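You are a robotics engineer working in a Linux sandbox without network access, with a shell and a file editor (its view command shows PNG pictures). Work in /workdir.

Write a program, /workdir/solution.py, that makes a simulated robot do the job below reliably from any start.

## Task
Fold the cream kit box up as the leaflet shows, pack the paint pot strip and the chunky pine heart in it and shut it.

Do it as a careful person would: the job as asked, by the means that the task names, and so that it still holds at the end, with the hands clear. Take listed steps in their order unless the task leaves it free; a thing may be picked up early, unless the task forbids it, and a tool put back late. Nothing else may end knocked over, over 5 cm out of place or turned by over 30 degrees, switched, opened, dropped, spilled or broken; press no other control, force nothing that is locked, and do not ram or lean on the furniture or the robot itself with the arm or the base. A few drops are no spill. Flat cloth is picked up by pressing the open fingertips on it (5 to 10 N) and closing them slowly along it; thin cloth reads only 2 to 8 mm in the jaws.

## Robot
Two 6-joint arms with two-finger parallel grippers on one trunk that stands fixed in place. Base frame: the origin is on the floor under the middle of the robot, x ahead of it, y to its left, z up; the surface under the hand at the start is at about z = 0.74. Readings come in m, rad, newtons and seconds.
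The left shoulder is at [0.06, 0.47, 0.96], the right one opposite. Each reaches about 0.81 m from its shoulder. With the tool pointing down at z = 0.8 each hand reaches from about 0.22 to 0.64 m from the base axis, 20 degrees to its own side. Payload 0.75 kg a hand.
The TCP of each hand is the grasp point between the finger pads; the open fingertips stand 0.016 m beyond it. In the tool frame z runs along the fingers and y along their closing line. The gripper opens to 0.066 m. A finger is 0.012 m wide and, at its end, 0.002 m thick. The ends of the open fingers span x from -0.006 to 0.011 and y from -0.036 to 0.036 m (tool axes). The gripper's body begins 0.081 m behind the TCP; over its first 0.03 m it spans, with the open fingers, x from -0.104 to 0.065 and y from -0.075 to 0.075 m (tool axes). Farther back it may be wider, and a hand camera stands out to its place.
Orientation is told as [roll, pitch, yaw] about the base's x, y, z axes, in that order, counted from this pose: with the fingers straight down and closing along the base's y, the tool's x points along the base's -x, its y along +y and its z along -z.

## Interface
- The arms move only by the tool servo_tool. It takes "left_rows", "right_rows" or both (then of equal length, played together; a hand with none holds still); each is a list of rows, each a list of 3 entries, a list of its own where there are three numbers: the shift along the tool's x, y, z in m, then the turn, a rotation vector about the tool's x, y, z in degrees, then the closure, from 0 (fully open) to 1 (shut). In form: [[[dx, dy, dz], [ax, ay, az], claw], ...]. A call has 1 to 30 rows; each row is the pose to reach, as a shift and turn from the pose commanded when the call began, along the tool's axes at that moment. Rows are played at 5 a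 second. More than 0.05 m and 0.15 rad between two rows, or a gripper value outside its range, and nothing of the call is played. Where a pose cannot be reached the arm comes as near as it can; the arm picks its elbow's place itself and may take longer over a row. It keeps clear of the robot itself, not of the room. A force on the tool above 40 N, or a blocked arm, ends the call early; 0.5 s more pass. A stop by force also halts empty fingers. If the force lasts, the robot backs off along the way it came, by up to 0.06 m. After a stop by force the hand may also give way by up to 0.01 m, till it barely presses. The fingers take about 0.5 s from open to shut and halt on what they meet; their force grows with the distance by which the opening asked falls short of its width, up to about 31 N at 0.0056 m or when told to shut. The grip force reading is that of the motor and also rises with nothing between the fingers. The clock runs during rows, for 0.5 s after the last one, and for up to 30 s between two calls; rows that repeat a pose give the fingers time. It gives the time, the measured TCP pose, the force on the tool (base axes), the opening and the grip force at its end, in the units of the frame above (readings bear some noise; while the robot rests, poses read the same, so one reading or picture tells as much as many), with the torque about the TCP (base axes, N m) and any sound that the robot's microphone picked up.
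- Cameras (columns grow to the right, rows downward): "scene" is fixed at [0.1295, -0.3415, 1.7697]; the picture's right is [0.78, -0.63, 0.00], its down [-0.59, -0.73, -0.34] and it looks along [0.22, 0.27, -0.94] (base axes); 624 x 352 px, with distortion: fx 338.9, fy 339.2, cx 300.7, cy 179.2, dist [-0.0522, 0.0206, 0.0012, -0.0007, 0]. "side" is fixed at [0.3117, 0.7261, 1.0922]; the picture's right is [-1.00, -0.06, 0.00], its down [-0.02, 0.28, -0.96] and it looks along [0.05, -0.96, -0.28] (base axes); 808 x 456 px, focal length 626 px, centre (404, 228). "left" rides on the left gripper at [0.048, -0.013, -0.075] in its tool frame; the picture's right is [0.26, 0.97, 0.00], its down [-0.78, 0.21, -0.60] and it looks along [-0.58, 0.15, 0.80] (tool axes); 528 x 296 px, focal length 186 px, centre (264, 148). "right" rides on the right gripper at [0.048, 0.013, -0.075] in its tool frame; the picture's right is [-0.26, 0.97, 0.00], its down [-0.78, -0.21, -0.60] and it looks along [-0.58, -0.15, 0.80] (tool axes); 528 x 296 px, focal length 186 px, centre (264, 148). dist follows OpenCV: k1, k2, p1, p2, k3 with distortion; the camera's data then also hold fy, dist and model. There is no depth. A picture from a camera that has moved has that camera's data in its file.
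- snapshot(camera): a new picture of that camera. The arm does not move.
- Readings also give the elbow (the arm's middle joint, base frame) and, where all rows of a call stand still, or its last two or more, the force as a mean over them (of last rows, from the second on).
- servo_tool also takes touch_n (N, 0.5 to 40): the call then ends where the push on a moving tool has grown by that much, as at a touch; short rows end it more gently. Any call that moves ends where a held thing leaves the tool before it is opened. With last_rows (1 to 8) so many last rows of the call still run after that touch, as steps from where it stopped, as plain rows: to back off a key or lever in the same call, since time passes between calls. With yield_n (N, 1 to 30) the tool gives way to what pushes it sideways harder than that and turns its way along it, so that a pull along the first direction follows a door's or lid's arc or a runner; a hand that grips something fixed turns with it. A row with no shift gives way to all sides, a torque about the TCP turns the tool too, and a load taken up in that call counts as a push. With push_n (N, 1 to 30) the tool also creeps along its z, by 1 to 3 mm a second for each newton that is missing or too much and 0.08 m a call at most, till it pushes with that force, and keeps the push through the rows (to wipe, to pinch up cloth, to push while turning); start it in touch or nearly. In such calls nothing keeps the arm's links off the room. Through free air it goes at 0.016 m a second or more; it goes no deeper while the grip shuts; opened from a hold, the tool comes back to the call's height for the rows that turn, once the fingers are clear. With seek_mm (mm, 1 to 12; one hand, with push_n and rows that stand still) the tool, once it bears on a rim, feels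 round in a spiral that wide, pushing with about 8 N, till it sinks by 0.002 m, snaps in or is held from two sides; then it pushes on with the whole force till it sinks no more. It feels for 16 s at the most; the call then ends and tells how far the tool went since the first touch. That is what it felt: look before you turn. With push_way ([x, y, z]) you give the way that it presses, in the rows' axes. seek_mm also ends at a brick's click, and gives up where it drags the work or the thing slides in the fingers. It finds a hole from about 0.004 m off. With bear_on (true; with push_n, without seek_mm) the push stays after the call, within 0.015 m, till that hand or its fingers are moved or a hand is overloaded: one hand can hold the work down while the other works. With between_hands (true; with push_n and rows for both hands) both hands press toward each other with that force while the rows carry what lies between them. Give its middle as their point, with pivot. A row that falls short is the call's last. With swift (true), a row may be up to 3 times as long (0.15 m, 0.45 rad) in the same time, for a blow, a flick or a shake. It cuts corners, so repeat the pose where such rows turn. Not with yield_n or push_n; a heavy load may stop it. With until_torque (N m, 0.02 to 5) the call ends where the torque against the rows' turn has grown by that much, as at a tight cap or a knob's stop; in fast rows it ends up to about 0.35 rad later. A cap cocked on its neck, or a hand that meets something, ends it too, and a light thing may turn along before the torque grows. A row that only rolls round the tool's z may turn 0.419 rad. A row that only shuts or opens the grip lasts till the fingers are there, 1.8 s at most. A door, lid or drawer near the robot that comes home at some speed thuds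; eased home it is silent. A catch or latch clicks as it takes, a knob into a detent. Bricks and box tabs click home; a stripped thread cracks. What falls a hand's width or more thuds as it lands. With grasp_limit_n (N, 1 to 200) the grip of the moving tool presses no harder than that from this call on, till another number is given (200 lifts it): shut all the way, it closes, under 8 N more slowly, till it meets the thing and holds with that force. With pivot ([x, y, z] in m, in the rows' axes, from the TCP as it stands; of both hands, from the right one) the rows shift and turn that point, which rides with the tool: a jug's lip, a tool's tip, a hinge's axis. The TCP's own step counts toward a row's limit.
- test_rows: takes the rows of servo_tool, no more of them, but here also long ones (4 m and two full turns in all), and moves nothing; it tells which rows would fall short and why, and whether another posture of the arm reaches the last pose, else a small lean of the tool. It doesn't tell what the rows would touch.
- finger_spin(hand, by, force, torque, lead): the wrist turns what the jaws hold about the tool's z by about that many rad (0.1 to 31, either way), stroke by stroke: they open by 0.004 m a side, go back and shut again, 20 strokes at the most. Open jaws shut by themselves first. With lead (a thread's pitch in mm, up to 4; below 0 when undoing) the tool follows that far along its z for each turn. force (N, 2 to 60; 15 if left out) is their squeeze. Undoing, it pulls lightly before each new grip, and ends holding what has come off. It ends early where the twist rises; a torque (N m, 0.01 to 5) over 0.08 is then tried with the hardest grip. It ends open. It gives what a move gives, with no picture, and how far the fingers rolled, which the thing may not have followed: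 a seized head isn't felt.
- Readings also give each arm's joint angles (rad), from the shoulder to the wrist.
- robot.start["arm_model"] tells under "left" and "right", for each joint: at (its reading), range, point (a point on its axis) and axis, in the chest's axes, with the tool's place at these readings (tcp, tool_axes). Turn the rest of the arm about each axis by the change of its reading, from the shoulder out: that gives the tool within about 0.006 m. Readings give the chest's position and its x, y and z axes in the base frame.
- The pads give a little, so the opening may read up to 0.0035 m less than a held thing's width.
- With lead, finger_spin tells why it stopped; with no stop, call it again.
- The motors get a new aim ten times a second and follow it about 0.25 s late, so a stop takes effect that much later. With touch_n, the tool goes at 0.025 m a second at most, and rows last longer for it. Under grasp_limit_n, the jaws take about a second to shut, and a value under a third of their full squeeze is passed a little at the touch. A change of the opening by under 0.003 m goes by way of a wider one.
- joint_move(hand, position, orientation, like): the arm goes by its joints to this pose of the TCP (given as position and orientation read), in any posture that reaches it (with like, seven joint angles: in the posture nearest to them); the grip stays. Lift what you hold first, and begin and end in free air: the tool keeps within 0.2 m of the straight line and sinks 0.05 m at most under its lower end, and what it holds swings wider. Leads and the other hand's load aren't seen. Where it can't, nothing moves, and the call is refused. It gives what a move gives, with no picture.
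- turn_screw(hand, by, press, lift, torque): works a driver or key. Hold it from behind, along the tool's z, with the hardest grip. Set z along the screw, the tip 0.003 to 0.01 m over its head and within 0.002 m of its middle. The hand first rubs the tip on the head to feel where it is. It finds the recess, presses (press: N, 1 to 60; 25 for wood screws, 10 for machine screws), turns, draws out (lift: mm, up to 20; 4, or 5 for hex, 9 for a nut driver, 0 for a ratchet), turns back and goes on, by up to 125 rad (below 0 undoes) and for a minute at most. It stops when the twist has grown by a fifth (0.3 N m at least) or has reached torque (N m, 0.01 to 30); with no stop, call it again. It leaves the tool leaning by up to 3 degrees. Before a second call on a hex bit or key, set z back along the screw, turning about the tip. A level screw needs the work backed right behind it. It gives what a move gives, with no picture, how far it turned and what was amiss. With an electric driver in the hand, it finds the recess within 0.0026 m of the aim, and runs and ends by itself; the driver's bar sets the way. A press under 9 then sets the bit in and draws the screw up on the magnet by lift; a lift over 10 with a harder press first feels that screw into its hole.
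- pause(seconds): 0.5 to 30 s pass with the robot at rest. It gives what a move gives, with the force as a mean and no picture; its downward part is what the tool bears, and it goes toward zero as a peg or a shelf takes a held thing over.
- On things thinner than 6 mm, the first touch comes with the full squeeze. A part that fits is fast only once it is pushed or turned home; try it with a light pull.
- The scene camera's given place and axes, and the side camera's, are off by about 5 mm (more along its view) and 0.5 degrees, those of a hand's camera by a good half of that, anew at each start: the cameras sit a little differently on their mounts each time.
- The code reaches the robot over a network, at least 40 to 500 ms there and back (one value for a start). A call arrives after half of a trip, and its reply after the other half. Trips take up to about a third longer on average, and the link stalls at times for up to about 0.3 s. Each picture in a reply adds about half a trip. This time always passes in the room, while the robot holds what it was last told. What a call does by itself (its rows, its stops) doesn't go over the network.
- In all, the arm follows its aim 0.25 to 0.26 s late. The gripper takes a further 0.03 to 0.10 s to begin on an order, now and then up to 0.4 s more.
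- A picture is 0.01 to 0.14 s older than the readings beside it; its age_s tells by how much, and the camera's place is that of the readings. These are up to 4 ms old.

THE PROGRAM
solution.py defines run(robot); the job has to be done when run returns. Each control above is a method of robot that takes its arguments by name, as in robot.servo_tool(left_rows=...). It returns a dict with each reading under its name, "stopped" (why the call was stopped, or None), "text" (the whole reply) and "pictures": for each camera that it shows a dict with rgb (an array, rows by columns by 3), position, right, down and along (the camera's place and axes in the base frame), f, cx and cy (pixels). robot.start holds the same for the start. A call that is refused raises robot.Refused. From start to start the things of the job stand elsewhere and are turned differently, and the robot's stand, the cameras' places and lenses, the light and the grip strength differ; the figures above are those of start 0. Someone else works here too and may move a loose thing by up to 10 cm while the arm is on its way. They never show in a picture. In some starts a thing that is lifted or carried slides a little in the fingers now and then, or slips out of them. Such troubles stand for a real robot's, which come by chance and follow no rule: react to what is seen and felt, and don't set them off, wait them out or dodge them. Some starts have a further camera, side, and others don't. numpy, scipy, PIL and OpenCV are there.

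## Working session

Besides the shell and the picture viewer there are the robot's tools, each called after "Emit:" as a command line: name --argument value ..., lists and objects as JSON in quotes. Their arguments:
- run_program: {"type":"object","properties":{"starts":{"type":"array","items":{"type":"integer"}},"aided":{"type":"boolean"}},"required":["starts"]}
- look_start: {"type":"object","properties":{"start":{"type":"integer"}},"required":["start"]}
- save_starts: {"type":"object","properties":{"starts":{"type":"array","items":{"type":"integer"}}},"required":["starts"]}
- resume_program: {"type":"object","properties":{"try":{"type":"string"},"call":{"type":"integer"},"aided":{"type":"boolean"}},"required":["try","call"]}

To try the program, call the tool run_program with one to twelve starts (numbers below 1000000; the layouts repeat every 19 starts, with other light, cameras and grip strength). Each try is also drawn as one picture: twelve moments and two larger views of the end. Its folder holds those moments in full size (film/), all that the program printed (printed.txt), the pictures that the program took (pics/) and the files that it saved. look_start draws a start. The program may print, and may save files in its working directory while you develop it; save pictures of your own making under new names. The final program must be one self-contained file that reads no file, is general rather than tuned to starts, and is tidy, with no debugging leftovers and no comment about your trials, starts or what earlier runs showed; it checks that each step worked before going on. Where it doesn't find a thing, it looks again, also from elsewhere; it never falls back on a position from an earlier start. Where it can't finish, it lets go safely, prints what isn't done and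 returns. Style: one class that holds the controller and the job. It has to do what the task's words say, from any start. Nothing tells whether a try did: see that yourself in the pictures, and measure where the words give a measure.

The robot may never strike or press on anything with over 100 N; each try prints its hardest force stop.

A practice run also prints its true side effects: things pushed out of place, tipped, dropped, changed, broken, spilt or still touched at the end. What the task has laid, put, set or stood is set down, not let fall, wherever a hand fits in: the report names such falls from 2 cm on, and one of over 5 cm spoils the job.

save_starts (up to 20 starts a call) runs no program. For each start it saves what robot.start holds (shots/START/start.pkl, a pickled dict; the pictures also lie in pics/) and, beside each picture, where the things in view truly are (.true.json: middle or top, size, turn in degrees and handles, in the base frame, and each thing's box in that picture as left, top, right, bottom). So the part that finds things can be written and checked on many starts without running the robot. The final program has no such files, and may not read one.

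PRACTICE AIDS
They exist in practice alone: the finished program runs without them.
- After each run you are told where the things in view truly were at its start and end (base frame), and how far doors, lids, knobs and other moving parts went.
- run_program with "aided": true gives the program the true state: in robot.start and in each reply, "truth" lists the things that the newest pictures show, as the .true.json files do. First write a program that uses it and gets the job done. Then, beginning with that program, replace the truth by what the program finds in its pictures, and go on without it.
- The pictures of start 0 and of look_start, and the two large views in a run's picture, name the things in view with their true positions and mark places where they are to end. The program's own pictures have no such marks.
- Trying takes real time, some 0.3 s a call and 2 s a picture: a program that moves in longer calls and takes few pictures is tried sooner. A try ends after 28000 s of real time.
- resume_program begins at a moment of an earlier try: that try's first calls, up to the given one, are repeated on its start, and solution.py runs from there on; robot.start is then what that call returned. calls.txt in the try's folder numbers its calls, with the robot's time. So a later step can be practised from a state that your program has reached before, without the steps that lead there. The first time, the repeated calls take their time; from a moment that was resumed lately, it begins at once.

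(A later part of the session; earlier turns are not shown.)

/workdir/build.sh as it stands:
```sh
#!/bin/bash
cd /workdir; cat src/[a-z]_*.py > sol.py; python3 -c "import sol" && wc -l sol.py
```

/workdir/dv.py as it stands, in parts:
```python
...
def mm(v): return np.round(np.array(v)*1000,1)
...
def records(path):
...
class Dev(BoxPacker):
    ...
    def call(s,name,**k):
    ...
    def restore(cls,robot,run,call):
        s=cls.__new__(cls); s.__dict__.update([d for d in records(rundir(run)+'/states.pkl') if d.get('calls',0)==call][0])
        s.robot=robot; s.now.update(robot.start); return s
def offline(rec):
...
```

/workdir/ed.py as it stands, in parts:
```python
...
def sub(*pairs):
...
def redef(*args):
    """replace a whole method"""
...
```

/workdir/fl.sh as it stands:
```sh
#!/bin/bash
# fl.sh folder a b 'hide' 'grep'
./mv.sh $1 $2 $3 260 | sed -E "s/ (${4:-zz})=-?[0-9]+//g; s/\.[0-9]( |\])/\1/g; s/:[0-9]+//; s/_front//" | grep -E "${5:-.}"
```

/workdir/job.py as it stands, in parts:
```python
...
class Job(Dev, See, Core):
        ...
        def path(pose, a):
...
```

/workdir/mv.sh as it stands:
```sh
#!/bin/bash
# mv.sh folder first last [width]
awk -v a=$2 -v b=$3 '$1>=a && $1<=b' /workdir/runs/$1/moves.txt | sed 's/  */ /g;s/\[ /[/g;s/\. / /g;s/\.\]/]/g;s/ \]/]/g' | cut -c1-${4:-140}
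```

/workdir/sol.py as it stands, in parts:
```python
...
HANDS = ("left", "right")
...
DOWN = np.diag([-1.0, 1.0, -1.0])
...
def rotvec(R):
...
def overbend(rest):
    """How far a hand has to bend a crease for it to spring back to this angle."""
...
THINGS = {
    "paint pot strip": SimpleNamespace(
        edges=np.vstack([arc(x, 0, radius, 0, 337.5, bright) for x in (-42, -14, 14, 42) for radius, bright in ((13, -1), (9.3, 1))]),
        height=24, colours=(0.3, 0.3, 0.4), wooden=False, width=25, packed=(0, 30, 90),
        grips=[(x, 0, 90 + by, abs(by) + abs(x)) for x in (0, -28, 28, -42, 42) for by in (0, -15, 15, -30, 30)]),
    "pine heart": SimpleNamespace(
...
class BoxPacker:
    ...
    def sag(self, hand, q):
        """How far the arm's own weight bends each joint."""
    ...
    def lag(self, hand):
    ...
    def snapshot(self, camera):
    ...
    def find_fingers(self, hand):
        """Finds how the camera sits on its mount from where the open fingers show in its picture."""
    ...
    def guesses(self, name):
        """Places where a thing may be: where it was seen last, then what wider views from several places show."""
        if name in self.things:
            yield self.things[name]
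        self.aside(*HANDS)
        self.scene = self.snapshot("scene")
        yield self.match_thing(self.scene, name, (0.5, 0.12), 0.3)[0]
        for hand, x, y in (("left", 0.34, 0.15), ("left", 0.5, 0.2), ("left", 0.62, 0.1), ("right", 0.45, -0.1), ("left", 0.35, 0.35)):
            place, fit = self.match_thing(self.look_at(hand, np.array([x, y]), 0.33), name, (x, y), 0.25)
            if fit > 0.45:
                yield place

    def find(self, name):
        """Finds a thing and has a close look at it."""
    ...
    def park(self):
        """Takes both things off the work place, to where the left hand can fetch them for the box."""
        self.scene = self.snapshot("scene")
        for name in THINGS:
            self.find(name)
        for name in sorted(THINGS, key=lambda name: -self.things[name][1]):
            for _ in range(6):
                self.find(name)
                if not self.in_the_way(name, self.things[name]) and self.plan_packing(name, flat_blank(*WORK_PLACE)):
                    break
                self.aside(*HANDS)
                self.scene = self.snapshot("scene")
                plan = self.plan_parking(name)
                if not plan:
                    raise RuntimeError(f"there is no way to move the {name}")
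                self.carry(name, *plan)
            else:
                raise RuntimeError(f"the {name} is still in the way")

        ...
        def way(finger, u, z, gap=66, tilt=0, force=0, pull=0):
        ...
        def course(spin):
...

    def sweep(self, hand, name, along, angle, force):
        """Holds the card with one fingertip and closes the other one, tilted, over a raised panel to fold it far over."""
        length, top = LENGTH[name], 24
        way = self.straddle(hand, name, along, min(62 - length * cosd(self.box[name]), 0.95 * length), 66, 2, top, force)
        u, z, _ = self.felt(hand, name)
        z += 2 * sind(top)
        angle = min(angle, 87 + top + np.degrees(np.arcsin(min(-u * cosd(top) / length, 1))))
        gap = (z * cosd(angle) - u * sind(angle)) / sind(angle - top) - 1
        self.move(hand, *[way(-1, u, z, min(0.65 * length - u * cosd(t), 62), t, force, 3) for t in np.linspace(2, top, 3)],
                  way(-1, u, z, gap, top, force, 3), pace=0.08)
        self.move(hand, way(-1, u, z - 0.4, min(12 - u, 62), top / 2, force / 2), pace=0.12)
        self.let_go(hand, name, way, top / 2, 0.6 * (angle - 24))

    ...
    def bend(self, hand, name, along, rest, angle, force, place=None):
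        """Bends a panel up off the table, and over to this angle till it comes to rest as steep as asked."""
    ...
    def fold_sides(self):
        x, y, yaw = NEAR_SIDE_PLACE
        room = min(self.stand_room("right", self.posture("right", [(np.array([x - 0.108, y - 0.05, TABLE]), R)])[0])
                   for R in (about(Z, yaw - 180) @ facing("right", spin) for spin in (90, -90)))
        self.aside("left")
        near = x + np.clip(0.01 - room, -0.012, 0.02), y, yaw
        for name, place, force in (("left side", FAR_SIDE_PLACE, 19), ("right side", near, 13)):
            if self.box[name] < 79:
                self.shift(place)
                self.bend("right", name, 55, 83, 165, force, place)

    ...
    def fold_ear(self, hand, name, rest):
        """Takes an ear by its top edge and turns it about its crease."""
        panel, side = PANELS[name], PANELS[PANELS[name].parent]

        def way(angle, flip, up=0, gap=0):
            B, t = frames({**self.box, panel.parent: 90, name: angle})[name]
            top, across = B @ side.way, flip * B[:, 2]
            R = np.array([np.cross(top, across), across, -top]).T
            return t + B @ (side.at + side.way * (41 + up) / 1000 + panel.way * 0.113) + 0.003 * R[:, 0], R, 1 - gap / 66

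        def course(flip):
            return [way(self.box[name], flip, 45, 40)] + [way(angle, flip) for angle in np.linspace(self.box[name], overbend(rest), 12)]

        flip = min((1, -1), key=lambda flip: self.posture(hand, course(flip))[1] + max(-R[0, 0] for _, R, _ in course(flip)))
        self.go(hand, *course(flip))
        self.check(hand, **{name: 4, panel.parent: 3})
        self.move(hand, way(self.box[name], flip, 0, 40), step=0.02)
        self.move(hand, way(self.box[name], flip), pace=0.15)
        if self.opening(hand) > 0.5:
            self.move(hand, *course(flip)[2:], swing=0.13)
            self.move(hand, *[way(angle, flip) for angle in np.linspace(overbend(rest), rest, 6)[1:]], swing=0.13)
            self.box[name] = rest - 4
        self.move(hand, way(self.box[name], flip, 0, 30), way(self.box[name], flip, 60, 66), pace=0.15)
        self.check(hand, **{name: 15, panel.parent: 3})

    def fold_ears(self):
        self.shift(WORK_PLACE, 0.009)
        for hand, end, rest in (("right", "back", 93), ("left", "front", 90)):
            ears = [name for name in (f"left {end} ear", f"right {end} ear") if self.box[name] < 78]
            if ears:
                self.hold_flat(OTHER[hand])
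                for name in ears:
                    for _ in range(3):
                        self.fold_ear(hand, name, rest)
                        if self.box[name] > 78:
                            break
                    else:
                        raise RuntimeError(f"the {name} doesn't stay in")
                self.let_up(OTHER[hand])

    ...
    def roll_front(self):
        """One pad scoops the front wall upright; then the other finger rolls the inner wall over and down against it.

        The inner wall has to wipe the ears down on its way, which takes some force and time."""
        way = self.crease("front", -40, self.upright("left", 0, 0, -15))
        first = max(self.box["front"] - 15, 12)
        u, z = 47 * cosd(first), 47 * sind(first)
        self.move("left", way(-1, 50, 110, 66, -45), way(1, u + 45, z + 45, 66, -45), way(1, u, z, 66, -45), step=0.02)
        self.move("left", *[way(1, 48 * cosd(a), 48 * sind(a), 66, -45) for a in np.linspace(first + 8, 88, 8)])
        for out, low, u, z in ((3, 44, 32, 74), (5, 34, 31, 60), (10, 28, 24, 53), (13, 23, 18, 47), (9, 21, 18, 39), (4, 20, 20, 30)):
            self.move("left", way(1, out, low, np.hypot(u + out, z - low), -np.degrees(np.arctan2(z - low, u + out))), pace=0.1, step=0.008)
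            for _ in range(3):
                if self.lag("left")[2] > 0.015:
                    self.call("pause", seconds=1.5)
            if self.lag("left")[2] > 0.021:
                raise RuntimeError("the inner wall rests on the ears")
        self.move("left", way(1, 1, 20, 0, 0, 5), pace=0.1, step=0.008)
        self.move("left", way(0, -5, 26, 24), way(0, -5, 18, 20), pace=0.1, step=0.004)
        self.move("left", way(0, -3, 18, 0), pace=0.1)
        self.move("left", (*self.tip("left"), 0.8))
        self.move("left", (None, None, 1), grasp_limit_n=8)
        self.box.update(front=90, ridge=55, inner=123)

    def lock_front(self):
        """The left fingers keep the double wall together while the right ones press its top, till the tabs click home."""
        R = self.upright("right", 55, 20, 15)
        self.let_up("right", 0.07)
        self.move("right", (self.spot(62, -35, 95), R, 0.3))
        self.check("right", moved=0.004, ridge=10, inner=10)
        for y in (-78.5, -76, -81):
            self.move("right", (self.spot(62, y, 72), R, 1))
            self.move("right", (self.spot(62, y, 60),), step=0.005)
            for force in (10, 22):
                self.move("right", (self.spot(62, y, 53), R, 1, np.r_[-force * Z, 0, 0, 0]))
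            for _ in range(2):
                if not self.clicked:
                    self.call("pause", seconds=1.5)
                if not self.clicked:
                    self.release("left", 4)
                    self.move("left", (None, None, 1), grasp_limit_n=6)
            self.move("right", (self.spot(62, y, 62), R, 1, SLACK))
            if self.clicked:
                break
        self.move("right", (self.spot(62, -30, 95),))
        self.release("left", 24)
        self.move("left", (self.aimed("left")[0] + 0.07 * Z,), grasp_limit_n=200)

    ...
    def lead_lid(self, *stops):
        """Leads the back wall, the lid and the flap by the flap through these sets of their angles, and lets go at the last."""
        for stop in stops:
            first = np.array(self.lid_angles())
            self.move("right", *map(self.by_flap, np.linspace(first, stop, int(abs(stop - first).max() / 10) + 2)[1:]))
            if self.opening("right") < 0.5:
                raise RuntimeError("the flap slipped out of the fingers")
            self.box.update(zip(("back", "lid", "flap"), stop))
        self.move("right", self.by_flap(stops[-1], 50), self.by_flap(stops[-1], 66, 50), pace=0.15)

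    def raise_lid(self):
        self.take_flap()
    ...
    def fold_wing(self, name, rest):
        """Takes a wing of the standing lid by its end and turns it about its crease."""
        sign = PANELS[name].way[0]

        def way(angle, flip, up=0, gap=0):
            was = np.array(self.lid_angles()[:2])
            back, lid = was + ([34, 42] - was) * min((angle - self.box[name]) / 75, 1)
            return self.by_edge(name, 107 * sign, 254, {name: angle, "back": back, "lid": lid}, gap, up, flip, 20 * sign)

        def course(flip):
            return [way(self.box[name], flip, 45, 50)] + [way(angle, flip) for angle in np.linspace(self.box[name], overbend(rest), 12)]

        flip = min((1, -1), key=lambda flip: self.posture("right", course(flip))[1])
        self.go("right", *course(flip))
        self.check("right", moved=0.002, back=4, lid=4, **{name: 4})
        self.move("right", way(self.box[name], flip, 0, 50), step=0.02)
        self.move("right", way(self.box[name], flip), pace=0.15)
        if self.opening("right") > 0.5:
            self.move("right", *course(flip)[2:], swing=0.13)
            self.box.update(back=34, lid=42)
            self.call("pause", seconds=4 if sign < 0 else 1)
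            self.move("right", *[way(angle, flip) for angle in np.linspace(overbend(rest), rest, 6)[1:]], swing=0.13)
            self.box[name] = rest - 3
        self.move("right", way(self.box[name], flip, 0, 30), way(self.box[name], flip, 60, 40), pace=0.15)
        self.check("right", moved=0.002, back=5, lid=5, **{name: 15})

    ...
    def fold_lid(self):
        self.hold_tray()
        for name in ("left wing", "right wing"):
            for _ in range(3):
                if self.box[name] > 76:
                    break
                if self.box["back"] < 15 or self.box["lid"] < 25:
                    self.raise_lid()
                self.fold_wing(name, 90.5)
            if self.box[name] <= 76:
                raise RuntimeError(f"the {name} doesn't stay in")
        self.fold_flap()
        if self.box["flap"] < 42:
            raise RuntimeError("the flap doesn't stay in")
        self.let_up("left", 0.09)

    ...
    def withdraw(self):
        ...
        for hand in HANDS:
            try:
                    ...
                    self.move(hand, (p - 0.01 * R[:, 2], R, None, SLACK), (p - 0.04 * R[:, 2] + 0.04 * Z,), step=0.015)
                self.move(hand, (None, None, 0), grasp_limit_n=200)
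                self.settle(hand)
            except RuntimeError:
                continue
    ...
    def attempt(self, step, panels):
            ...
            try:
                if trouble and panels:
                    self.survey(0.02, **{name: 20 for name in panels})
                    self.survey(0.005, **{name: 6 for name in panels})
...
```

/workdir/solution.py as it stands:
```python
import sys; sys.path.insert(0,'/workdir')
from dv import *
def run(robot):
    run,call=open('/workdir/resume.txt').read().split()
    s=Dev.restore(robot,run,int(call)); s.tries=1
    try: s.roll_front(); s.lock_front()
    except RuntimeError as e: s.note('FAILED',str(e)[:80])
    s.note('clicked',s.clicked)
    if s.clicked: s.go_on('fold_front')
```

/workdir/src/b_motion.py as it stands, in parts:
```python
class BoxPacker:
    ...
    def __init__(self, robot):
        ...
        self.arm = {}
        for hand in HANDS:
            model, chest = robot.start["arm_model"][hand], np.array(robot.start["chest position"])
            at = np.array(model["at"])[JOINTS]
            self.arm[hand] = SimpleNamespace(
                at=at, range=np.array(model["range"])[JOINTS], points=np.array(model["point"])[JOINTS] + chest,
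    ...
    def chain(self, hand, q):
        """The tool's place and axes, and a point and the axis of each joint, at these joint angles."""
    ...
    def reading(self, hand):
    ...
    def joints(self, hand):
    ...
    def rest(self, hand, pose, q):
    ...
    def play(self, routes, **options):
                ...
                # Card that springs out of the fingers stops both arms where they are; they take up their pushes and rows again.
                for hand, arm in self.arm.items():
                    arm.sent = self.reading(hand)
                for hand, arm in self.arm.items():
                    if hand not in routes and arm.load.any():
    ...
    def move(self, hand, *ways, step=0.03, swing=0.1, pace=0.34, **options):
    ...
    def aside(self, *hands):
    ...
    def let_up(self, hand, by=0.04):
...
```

Emit:
resume_program --try "083_start10" --call 399 --aided true

```text
start 10: the program crashed; ended at 1039 s after 114 calls; force stops 0; side effects: none; picture: runs/088_start10/film.png
truly, at the start (base frame, m): cream kit box middle [0.382, -0.011, 0.741], turned -172.0 degrees; paint pot strip middle [0.355, 0.302, 0.752], turned -99.0 degrees; cream kit box inside top [0.382, -0.012, 0.742], turned -172.0 degrees; chunky pine heart middle [0.459, 0.251, 0.75], turned 147.0 degrees; cream kit box right side middle [0.28, -0.025, 0.741], turned to -0.0 degrees (shut 90.0, open 0.0); cream kit box back wall middle [0.396, -0.117, 0.741], turned to -0.0 degrees (shut 90.0, open 0.0); cream kit box right back ear middle [0.295, -0.13, 0.741], turned to 0.0 degrees (shut 90.0, open 0.0); cream kit box front wall middle [0.367, 0.095, 0.741], turned to -0.0 degrees (shut 90.0, open 0.0); cream kit box inner wall middle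 [0.359, 0.152, 0.741], turned to -0.0 degrees (shut 90.0, open 0.0); cream kit box right front ear middle [0.266, 0.081, 0.741], turned to -0.0 degrees (shut 90.0, open 0.0); cream kit box left side middle [0.484, 0.003, 0.741], turned to -0.0 degrees (shut 90.0, open 0.0); cream kit box wall top middle [0.363, 0.124, 0.741], turned to -0.0 degrees (shut 90.0, open 0.0); cream kit box left back ear middle [0.498, -0.102, 0.741], turned to 0.0 degrees (shut 90.0, open 0.0); cream kit box left front ear middle [0.469, 0.109, 0.741], turned to -0.0 degrees (shut 90.0, open 0.0); cream kit box lid middle [0.41, -0.218, 0.741], turned to 0.0 degrees (shut 90.0, open 0.0); blue sock middle [0.549, 0.345, 0.744], its own corners (two of the hem, then the upper outer ends) [[0.408, 0.382, 0.745], [0.541, 0.279, 0.745], [0.701, 0.352, 0.746], [0.674, 0.402, 0.747]], the middle of its top edge [0.521, 0.35, 0.741], 100% lying open
truly, at the end (base frame, m): cream kit box middle [0.345, -0.008, 0.741], turned 180.0 degrees; paint pot strip middle [0.355, 0.302, 0.752], turned -99.0 degrees; cream kit box inside top [0.345, -0.01, 0.742], turned 180.0 degrees; chunky pine heart middle [0.273, 0.331, 0.75], turned -91.0 degrees; cream kit box lid flap middle [0.343, -0.222, 0.9], turned to 50.8 degrees (shut 90.0, open 0.0); blue sock middle [0.549, 0.345, 0.744], its own corners (two of the hem, then the upper outer ends) [[0.408, 0.382, 0.745], [0.541, 0.279, 0.745], [0.701, 0.352, 0.746], [0.674, 0.402, 0.747]], the middle of its top edge [0.521, 0.35, 0.741], 100% lying open; cream kit box wall top middle [0.346, 0.07, 0.794], turned to 81.9 degrees (shut 90.0, open 0.0); cream kit box front wall middle [0.346, 0.073, 0.768], turned to 89.5 degrees (shut 90.0, open 0.0);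 blue sock middle [0.549, 0.44, 0.744], its own corners (two of the hem, then the upper outer ends) [[0.408, 0.477, 0.745], [0.541, 0.374, 0.745], [0.701, 0.447, 0.746], [0.674, 0.497, 0.747]], the middle of its top edge [0.521, 0.445, 0.741], 100% lying open; cream kit box inner wall middle [0.345, 0.066, 0.769], turned to 97.3 degrees (shut 90.0, open 0.0); cream kit box right front ear middle [0.298, 0.07, 0.768], turned to 89.6 degrees (shut 90.0, open 0.0); cream kit box right lid wing middle [0.27, -0.169, 0.832], turned to 87.6 degrees (shut 90.0, open 0.0); cream kit box lid middle [0.343, -0.184, 0.817], turned to 39.5 degrees (shut 90.0, open 0.0); cream kit box left lid wing middle [0.416, -0.17, 0.832], turned to 89.8 degrees (shut 90.0, open 0.0); cream kit box left side middle [0.422, -0.009, 0.768], turned to 88.8 degrees (shut 90.0, open 0.0); cream kit box right side middle [0.268, -0.008, 0.768], turned to 88.8 degrees (shut 90.0, open 0.0)
truly, parts that move: cream kit box right side turns from 90 (shut) to 0 (open) degrees: -0 at the start, -0 to 89 on the way, 88.8 at the end; cream kit box back wall turns from 90 (shut) to 0 (open) degrees: -0 at the start, -1.8 to 89.4 on the way, 15 at the end; cream kit box right back ear turns from 90 (shut) to 0 (open) degrees: 0 at the start, 0 to 89.6 on the way, 86.2 at the end; cream kit box front wall turns from 90 (shut) to 0 (open) degrees: -0 at the start, -0 to 90.6 on the way, 89.5 at the end; cream kit box inner wall turns from 90 (shut) to 0 (open) degrees: -0 at the start, -0 to 125.9 on the way, 97.3 at the end; cream kit box right front ear turns from 90 (shut) to 0 (open) degrees: -0 at the start, -0 to 99.5 on the way, 89.6 at the end; cream kit box left side turns from 90 (shut) to 0 (open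) degrees: -0 at the start, -0 to 89 on the way, 88.8 at the end; cream kit box wall top turns from 90 (shut) to 0 (open) degrees: -0 at the start, -1.3 to 84 on the way, 81.9 at the end
Traceback (most recent call last):
  File "solution.py", line 9, in run
    if s.clicked: s.go_on('fold_front')
                  ~~~~~~~^^^^^^^^^^^^^^
  File "/workdir/dv.py", line 73, in go_on
    if s.attempt(st,p): break
       ~~~~~~~~~^^^^^^
  File "/workdir/dv.py", line 59, in attempt
    return super().attempt(logged,panels)
           ~~~~~~~~~~~~~~~^^^^^^^^^^^^^^^
  File "/workdir/sol.py", line 1485, in attempt
    step()
    ~~~~^^
  File "/workdir/dv.py", line 52, in logged
    try: step()
         ~~~~^^
  File "/workdir/sol.py", line 963, in pack
    plan = self.plan_packing(name, self.box) or self.plan_parking(name)
           ~~~~~~~~~~~~~~~~~^^^^^^^^^^^^^^^^
  File "/workdir/sol.py", line 863, in plan_packing
    return self.plan(name, ["left"], lambda grip: targets * int(np.linalg.norm(grip.at - grip.place[:2]) < 0.01), 24, CARD)
           ~~~~~~~~~^^^^^^^^^^^^^^^^^^^^^^^^^^^^^^^^^^^^^^^^^^^^^^^^^^^^^^^^^^^^^^^^^^^^^^^^^^^^^^^^^^^^^^^^^^^^^^^^^^^^^^^
  File "/workdir/sol.py", line 848, in plan
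    grips = self.grips(name, steepest)
  File "/workdir/sol.py", line 819, in grips
    clutter = self.clutter(name, [self.close_view, self.scene])
                                                   ^^^^^^^^^^
AttributeError: 'Dev' object has no attribute 'scene'
```

```bash
cd /workdir; d=088_start10; ./fl.sh $d 405 432 'Lb|Rb|Rf|Lf'; ./fl.sh $d 430 700 'Lb|Rb|Rs|Ls|Rf|Lf|front|ridge|inner' "Lw=[0-9][0-9]|Rw=[0-9][0-9]|nudge|shut" | grep -vE "carry|look_at|aside|release"; grep -E "FAILED|DONE|heard" runs/$d/log.txt | cut -c1-150
```

```text
405 roll l [-42 -70 49] lag [-2 7 11] F [-3 3 14] op 41 8 | Rs=79 Ls=81 front=81 ridge=2 inner=93 box=345,-11,179
406 roll l [-42 -68 46] lag [-2 7 13] F [4 -2 15] op 35 18 | Rs=83 Ls=82 front=85 ridge=-1 inner=104 box=345,-11,179
408 roll r [3 54 5] lag [2 1 0] F [-3 -5 11] op 25 0 | Rs=85 Ls=85 front=90 ridge=10 inner=124 box=345,-11,179
410 roll r [3 54 5] lag [2 1 0] F [-3 -4 11] op 25 0 | Rs=86 Ls=86 front=90 ridge=12 inner=124 box=345,-12,179
411 roll l [-43 -69 36] lag [-3 3 8] F [4 -3 1] op 26 1 | Rs=86 Ls=86 front=90 ridge=9 inner=124 box=345,-12,179
412 roll l [-44 -76 31] lag [-4 5 8] F [2 -2 6] op 7 28 | Rs=88 Ls=88 front=91 ridge=51 inner=126 box=345,-12,179
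413 roll l [-44 -70 29] lag [-4 4 8] F [-3 4 3] op 20 1 | Rs=87 Ls=87 front=90 ridge=37 inner=117 box=345,-12,179
414 roll l [-44 -75 28] lag [-4 1 7] F [-8 6 0] op 6 26 | Rs=88 Ls=88 front=91 ridge=53 inner=125 box=345,-12,179
415 roll l [-45 -72 33] lag [-1 3 5] F [-2 3 -4] op 13 2 | Rs=88 Ls=88 front=90 ridge=41 inner=123 box=346,-12,179
416 roll l [-45 -73 34] lag [-1 2 5] F [2 -1 -4] op 10 8 | Rs=88 Ls=88 front=90 ridge=43 inner=126 back=1 box=346,-12,178 tilt=1
417 let_up r [-0 49 85] lag [-1 -2 10] F [-0 0 -2] op 26 0 | Rs=88 Ls=88 front=90 ridge=47 inner=124 back=1 box=347,-13,178 tilt=1
418 lock r [60 -37 108] lag [-1 -2 11] F [2 5 0] op 46 0 | Rs=88 Ls=88 front=90 ridge=48 inner=124 back=1 box=348,-13,178 tilt=1
420 lock r [59 -80 84] lag [-2 -2 10] F [0 3 1] op 0 25 | Rs=88 Ls=88 front=90 ridge=48 inner=124 back=1 box=349,-14,178 tilt=1
421 lock r [59 -80 72] lag [-2 -1 10] F [-1 -1 1] op 0 25 | Rs=88 Ls=88 front=90 ridge=48 inner=124 back=1 box=349,-14,178 tilt=1
422 lock r [61 -78 59] lag [-0 0 4] F [2 2 13] op 0 25 | Rs=88 Ls=88 front=90 ridge=54 inner=124 back=-2 box=350,-16,178 tilt=3
423 lock r [61 -77 59] lag [-0 0 4] F [1 3 29] op 0 25 | Rs=88 Ls=88 front=90 ridge=57 inner=122 back=-2 box=350,-16,178 tilt=3
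425 release l [-46 -72 39] lag [-5 4 10] F [-1 2 0] op 12 0 | Rs=89 Ls=89 front=90 ridge=76 inner=95 box=351,-15,178
426 lock l [-46 -72 39] lag [-5 4 10] F [2 -1 0] op 10 6 | Rs=89 Ls=89 front=90 ridge=76 inner=95 box=351,-15,179
428 release l [-46 -73 38] lag [-4 3 9] F [-1 1 0] op 15 0 | Rs=89 Ls=89 front=90 ridge=76 inner=94 box=352,-15,179
429 lock l [-46 -73 39] lag [-4 3 10] F [2 -1 -0] op 9 14 | Rs=89 Ls=89 front=90 ridge=77 inner=94 box=352,-15,179
430 lock r [60 -80 75] lag [-1 -2 11] F [-0 -0 -3] op 0 26 | Rs=88 Ls=89 front=90 ridge=70 inner=110 box=351,-16,179
431 lock r [60 -78 83] lag [-1 -2 9] F [-2 -6 -3] op 0 25 | Rs=88 Ls=89 front=90 ridge=70 inner=110 box=351,-16,179
432 lock r [59 -77 73] lag [-2 -1 11] F [-0 -1 2] op 0 25 | Rs=88 Ls=88 front=90 ridge=70 inner=110 box=351,-16,179
486 fold_wing r [-35 141 155] lag [2 -2 5] F [-0 -4 -1] op 1 33 | lid=43 Lw=159 flap=-22 box=345,-9,180
488 fold_wing r [-72 117 162] lag [-0 -1 6] F [4 5 -1] op 1 33 | lid=41 Lw=90 flap=-4 box=345,-9,180
489 fold_wing r [-74 111 217] lag [0 -1 1] F [2 2 -2] op 39 0 | back=35 Lw=90 flap=-4 box=345,-9,180
496 fold_wing r [40 142 155] lag [2 -1 5] F [-1 -2 0] op 1 32 | lid=35 Rw=155 flap=-19 box=345,-8,180
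498 fold_wing r [71 118 161] lag [-0 -1 5] F [-2 -6 -2] op 1 32 | lid=37 Rw=90 flap=-4 box=345,-8,180
499 fold_wing r [73 112 224] lag [-0 -1 8] F [-1 -0 -2] op 40 0 | back=36 Rw=88 flap=-4 box=345,-8,180
505 lead_lid r [-0 257 131] lag [-0 -3 4] F [-2 -2 2] op 1 32 | lid=31 Lw=90 flap=46 box=345,-8,179
506 lead_lid r [-0 251 64] lag [-0 -6 4] F [2 3 1] op 1 33 | lid=15 Rw=88 Lw=90 flap=124 box=345,-8,179
507 lead_lid r [-1 187 187] lag [-1 -2 5] F [1 -1 0] op 1 33 | lid=40 Lw=90 flap=49 box=345,-8,180
[435 863] REPLY heard click, click lock_front:1270
[442 874] == DONE fold_front Rs=89 Rf=90 Lf=90 Rb=86 Lb=86 front=90 ridge=82 inner=97 box=351,-16,179 cpu 2
[510 1031] == DONE fold_lid Rs=89 Ls=89 Rf=90 Lf=90 Rb=86 Lb=87 front=90 ridge=82 inner=97 back=15 lid=40 flap=51 box=345,-8,180 cpu 10
```

```bash
cd /workdir; python3 - <<'EOF'
from dv import *
for run,calls in (('086_start10',(406,408,413)),('088_start10',(406,407,408,409,410,411,417))):
  for d in records(f'/workdir/runs/{run}/states.pkl'):
    if d['calls'] in calls:
        s=Dev.__new__(Dev); s.__dict__.update(d)
        for h in HANDS:
            q=s.joints(h); p,R=s.chain(h,q)[:2]; p2,R2=s.chain(h,q-s.sag(h,q))[:2]
            print(run,d['calls'],h,mm(p),'sag',mm(p2-p),np.degrees(rotvec(R2@R.T)).round(1),'sent',mm(s.arm[h].sent[0]-p),np.degrees(rotvec(s.arm[h].sent[1]@R.T)).round(1),'lag',mm(s.lag(h)))
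EOF
grep -h "stopped in row" runs/088_start10/log.txt; grep -n -i "commanded" runs/088_start10/*.txt | head -3 | cut -c1-400
```

```text
086_start10 406 left [395.6  69.  796.1] sag [ 3.7 -2.9 10.3] [-0.8 -1.   0. ] sent [ 0.1  2.8 -7.8] [ 1.1 -0.3 -0.5] lag [ 2.6 -6.8 13.4]
086_start10 406 right [345.7 -74.1 762. ] sag [3.4 4.1 9.2] [ 0.9 -0.8 -0. ] sent [ -8.3  -9.3 -15.5] [-2.   1.5  0.7] lag [-1.8 -1.8 -0.1]
086_start10 408 left [394.3  69.6 780.6] sag [ 3.9 -3.4 10.7] [-0.9 -1.   0. ] sent [ 3.3 -2.   4.4] [-0.2 -0.3 -0.2] lag [-0.6 -1.9  1.3]
086_start10 408 right [345.3 -73.1 762.6] sag [3.4 4.1 9.2] [ 1.  -0.8 -0. ] sent [ -7.9 -10.3 -16.1] [-2.1  1.5  0.7] lag [-2.2 -0.7  0.5]
086_start10 413 left [401.4  72.2 794.4] sag [ 3.4 -3.6 11.6] [-1.1 -1.   0. ] sent [-1.5 -0.2 -5.3] [ 0.5  0.7 -0.3] lag [0.7 0.1 3.4]
086_start10 413 right [354.5 -63.7 857.9] sag [2.4 2.9 9.7] [ 1.  -0.8 -0. ] sent [-3.  -2.5 -4. ] [-1.   0.6  0.9] lag [ 7.9 10.  26.7]
088_start10 406 left [395.7  68.1 796.1] sag [ 3.7 -2.9 10.4] [-0.8 -1.   0. ] sent [ 0.   3.7 -7.8] [ 0.9 -0.1 -0.4] lag [ 2.7 -7.7 13.4]
088_start10 406 right [345.7 -74.1 762. ] sag [3.4 4.1 9.2] [ 0.9 -0.8 -0. ] sent [ -8.3  -9.3 -15.5] [-2.   1.5  0.7] lag [-1.8 -1.8 -0.1]
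088_start10 407 left [397.8  68.1 786.2] sag [ 3.8 -3.3 10.8] [-0.9 -1.   0. ] sent [ 0. -0. -0.] [-0.  0.  0.] lag [ 3.1 -3.7  7.2]
088_start10 407 right [345.5 -73.5 762.3] sag [3.4 4.1 9.2] [ 1.  -0.8 -0. ] sent [ 0.  0. -0.] [ 0. -0. -0.] lag [-2.  -1.1  0.2]
088_start10 409 left [397.8  67.9 785.4] sag [ 3.8 -3.3 10.9] [-0.9 -1.   0. ] sent [ 0. -0. -0.] [ 0.  0. -0.] lag [ 3.1 -3.8  6.3]
088_start10 409 right [345.3 -73.6 762.3] sag [3.4 4.1 9.2] [ 1.  -0.8 -0. ] sent [ 0.  0. -0.] [0. 0. 0.] lag [-2.2 -1.3  0.2]
088_start10 411 left [397.9  68.  787.7] sag [ 3.8 -3.3 10.9] [-0.9 -1.   0. ] sent [-0.3 -0.4 -2.7] [ 0.2 -0.  -0.3] lag [ 3.  -3.6  8.5]
088_start10 411 right [345.3 -74.1 762.2] sag [3.4 4.1 9.2] [ 1.  -0.8 -0. ] sent [ -7.9  -9.3 -15.7] [-1.9  1.7  0.3] lag [-2.2 -1.8  0.1]
088_start10 417 left [405.7  68.1 790.2] sag [ 3.4 -3.6 11.9] [-1.1 -1.   0. ] sent [ 4.4 -2.6 14.2] [-1.3 -1.4 -0. ] lag [ 3.1 -2.9  7.2]
088_start10 417 right [348.5 -70.6 841.7] sag [2.6 3.1 9.4] [ 1.  -0.8 -0. ] sent [ 3.   4.4 12.2] [ 1.  -0.9  0.2] lag [ 1.4  2.5 10.1]
[407 817] REPLY stopped in row 3 (left hand) the held thing left the tool; the commanded pose is now the measured o roll_front:1244
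[409 820] REPLY stopped in row 1 (left hand) the held thing left the tool; the commanded pose is now the measured o roll_front:1244
runs/088_start10/log.txt:1:[407 817] REPLY stopped in row 3 (left hand) the held thing left the tool; the commanded pose is now the measured o roll_front:1244
runs/088_start10/log.txt:2:[409 820] REPLY stopped in row 1 (left hand) the held thing left the tool; the commanded pose is now the measured o roll_front:1244
```

```bash
cd /workdir
python3 - <<'EOF'
from ed import *
sub('''                for hand, arm in self.arm.items():
                    arm.sent = self.reading(hand)
''','''                for hand, arm in self.arm.items():
                    arm.sent = self.borne(hand)
''','''                for hand in HANDS:
                    self.rest(hand, self.reading(hand), self.joints(hand))
''','''                for hand in HANDS:
                    self.rest(hand, self.borne(hand), self.joints(hand))
''')
redef('settle','''
    def borne(self, hand):
        """The pose to ask for, so that the arm just bears its own weight where it is."""
        q = self.joints(hand)
        return self.chain(hand, q - self.sag(hand, q))[:2]

    def settle(self, hand):
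        """Tells the arm to stay where it is, so that the commanded pose is known."""
        q, (p, R) = self.joints(hand), self.borne(hand)
        self.rest(hand, (p, R), q)
        self.call("joint_move", hand=hand, position=p.tolist(), like=np.insert(q, 2, 0).tolist(),
                  orientation=Rotation.from_matrix(R @ DOWN).as_euler("xyz").tolist())

    def wait(self, seconds):
        self.call("pause", seconds=seconds)
''')
sub('''            self.call("pause", seconds=4 if sign < 0 else 1)
''','''            self.wait(4)
''','''                    self.call("pause", seconds=1.5)
            if self.lag''','''                    self.wait(1.5)
            if self.lag''','''                    self.call("pause", seconds=1.5)
                if not self.clicked:''','''                    self.wait(1.5)
                if not self.clicked:''',
'''        self.let_up("right", 0.07)
''','''        self.let_up("right", 0.07)
        self.settle("right")
''',
'''    def sweep(self, hand, name, along, angle, force):
        """Holds the card with one fingertip and closes the other one, tilted, over a raised panel to fold it far over."""''',
'''    def sweep(self, hand, name, along, angle, force):
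        """Holds the card with one fingertip and closes the other one, tilted, over a raised panel till its crease has set."""''',
'''                  way(-1, u, z, gap, top, force, 3), pace=0.08)
''','''                  way(-1, u, z, gap, top, force, 3), pace=0.08)
        self.wait(5 if angle > 150 else 1)
''',
'''self.bend("right", name, 55, 83, 165, force, place)''','''self.bend("right", name, 55, 87, 165, force, place)''',
'''            self.move(hand, *course(flip)[2:], swing=0.13)
''','''            self.move(hand, *course(flip)[2:], swing=0.13)
            self.wait(2)
''',
'''(("right", "back", 93), ("left", "front", 90))''','''(("right", "back", 92), ("left", "front", 89))''',
'''            self.move("right", *[way(angle, flip) for angle in np.linspace(overbend(rest), rest, 6)[1:]], swing=0.13)
            self.box[name] = rest - 3
''','''            self.move("right", *[way(angle, flip) for angle in np.linspace(overbend(rest), rest + 3, 6)[1:]], swing=0.13)
            self.box[name] = rest
''',
'''                if self.box[name] > 76:
                    break''','''                if self.box[name] > 85:
                    break''',
'''            if self.box[name] <= 76:''','''            if self.box[name] <= 82:''',
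'''        for hand in HANDS:
            self.find_fingers(hand)
            self.settle(hand)
''','''        for hand in HANDS:
            self.find_fingers(hand)
''',
'''            try:
                if trouble and panels:''','''            try:
                for hand in HANDS:
                    self.settle(hand)
                if trouble and panels:''',
'''                self.move(hand, (None, None, 0), grasp_limit_n=200)
                self.settle(hand)
''','''                self.move(hand, (None, None, 0), grasp_limit_n=200)
''',
'''            self.box.update(zip(("back", "lid", "flap"), stop))
''','''            self.box.update(zip(("back", "lid", "flap"), stop))
            if stop[2] > 90:
                self.wait(2)
''')
s=open('dv.py').read()
s=s.replace("s.robot=robot; s.now.update(robot.start); return s","s.robot=robot; s.now.update(robot.start); s.scene=s.close_view=None; return s")
open('dv.py','w').write(s)
sub('''        for name in THINGS:
            for _ in range(5):
                self.find(name)
                if self.packed''','''        self.aside(*HANDS)
        self.scene = self.snapshot("scene")
        for name in THINGS:
            for _ in range(5):
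                self.find(name)
                if self.packed''')
EOF
./build.sh; cat > full.py <<'EOF'
import sys; sys.path.insert(0,'/workdir')
from dv import *
def run(robot):
    s=Dev(robot); s.tries=3; s.run()
EOF
cp full.py solution.py
```

```text
1508 sol.py
```

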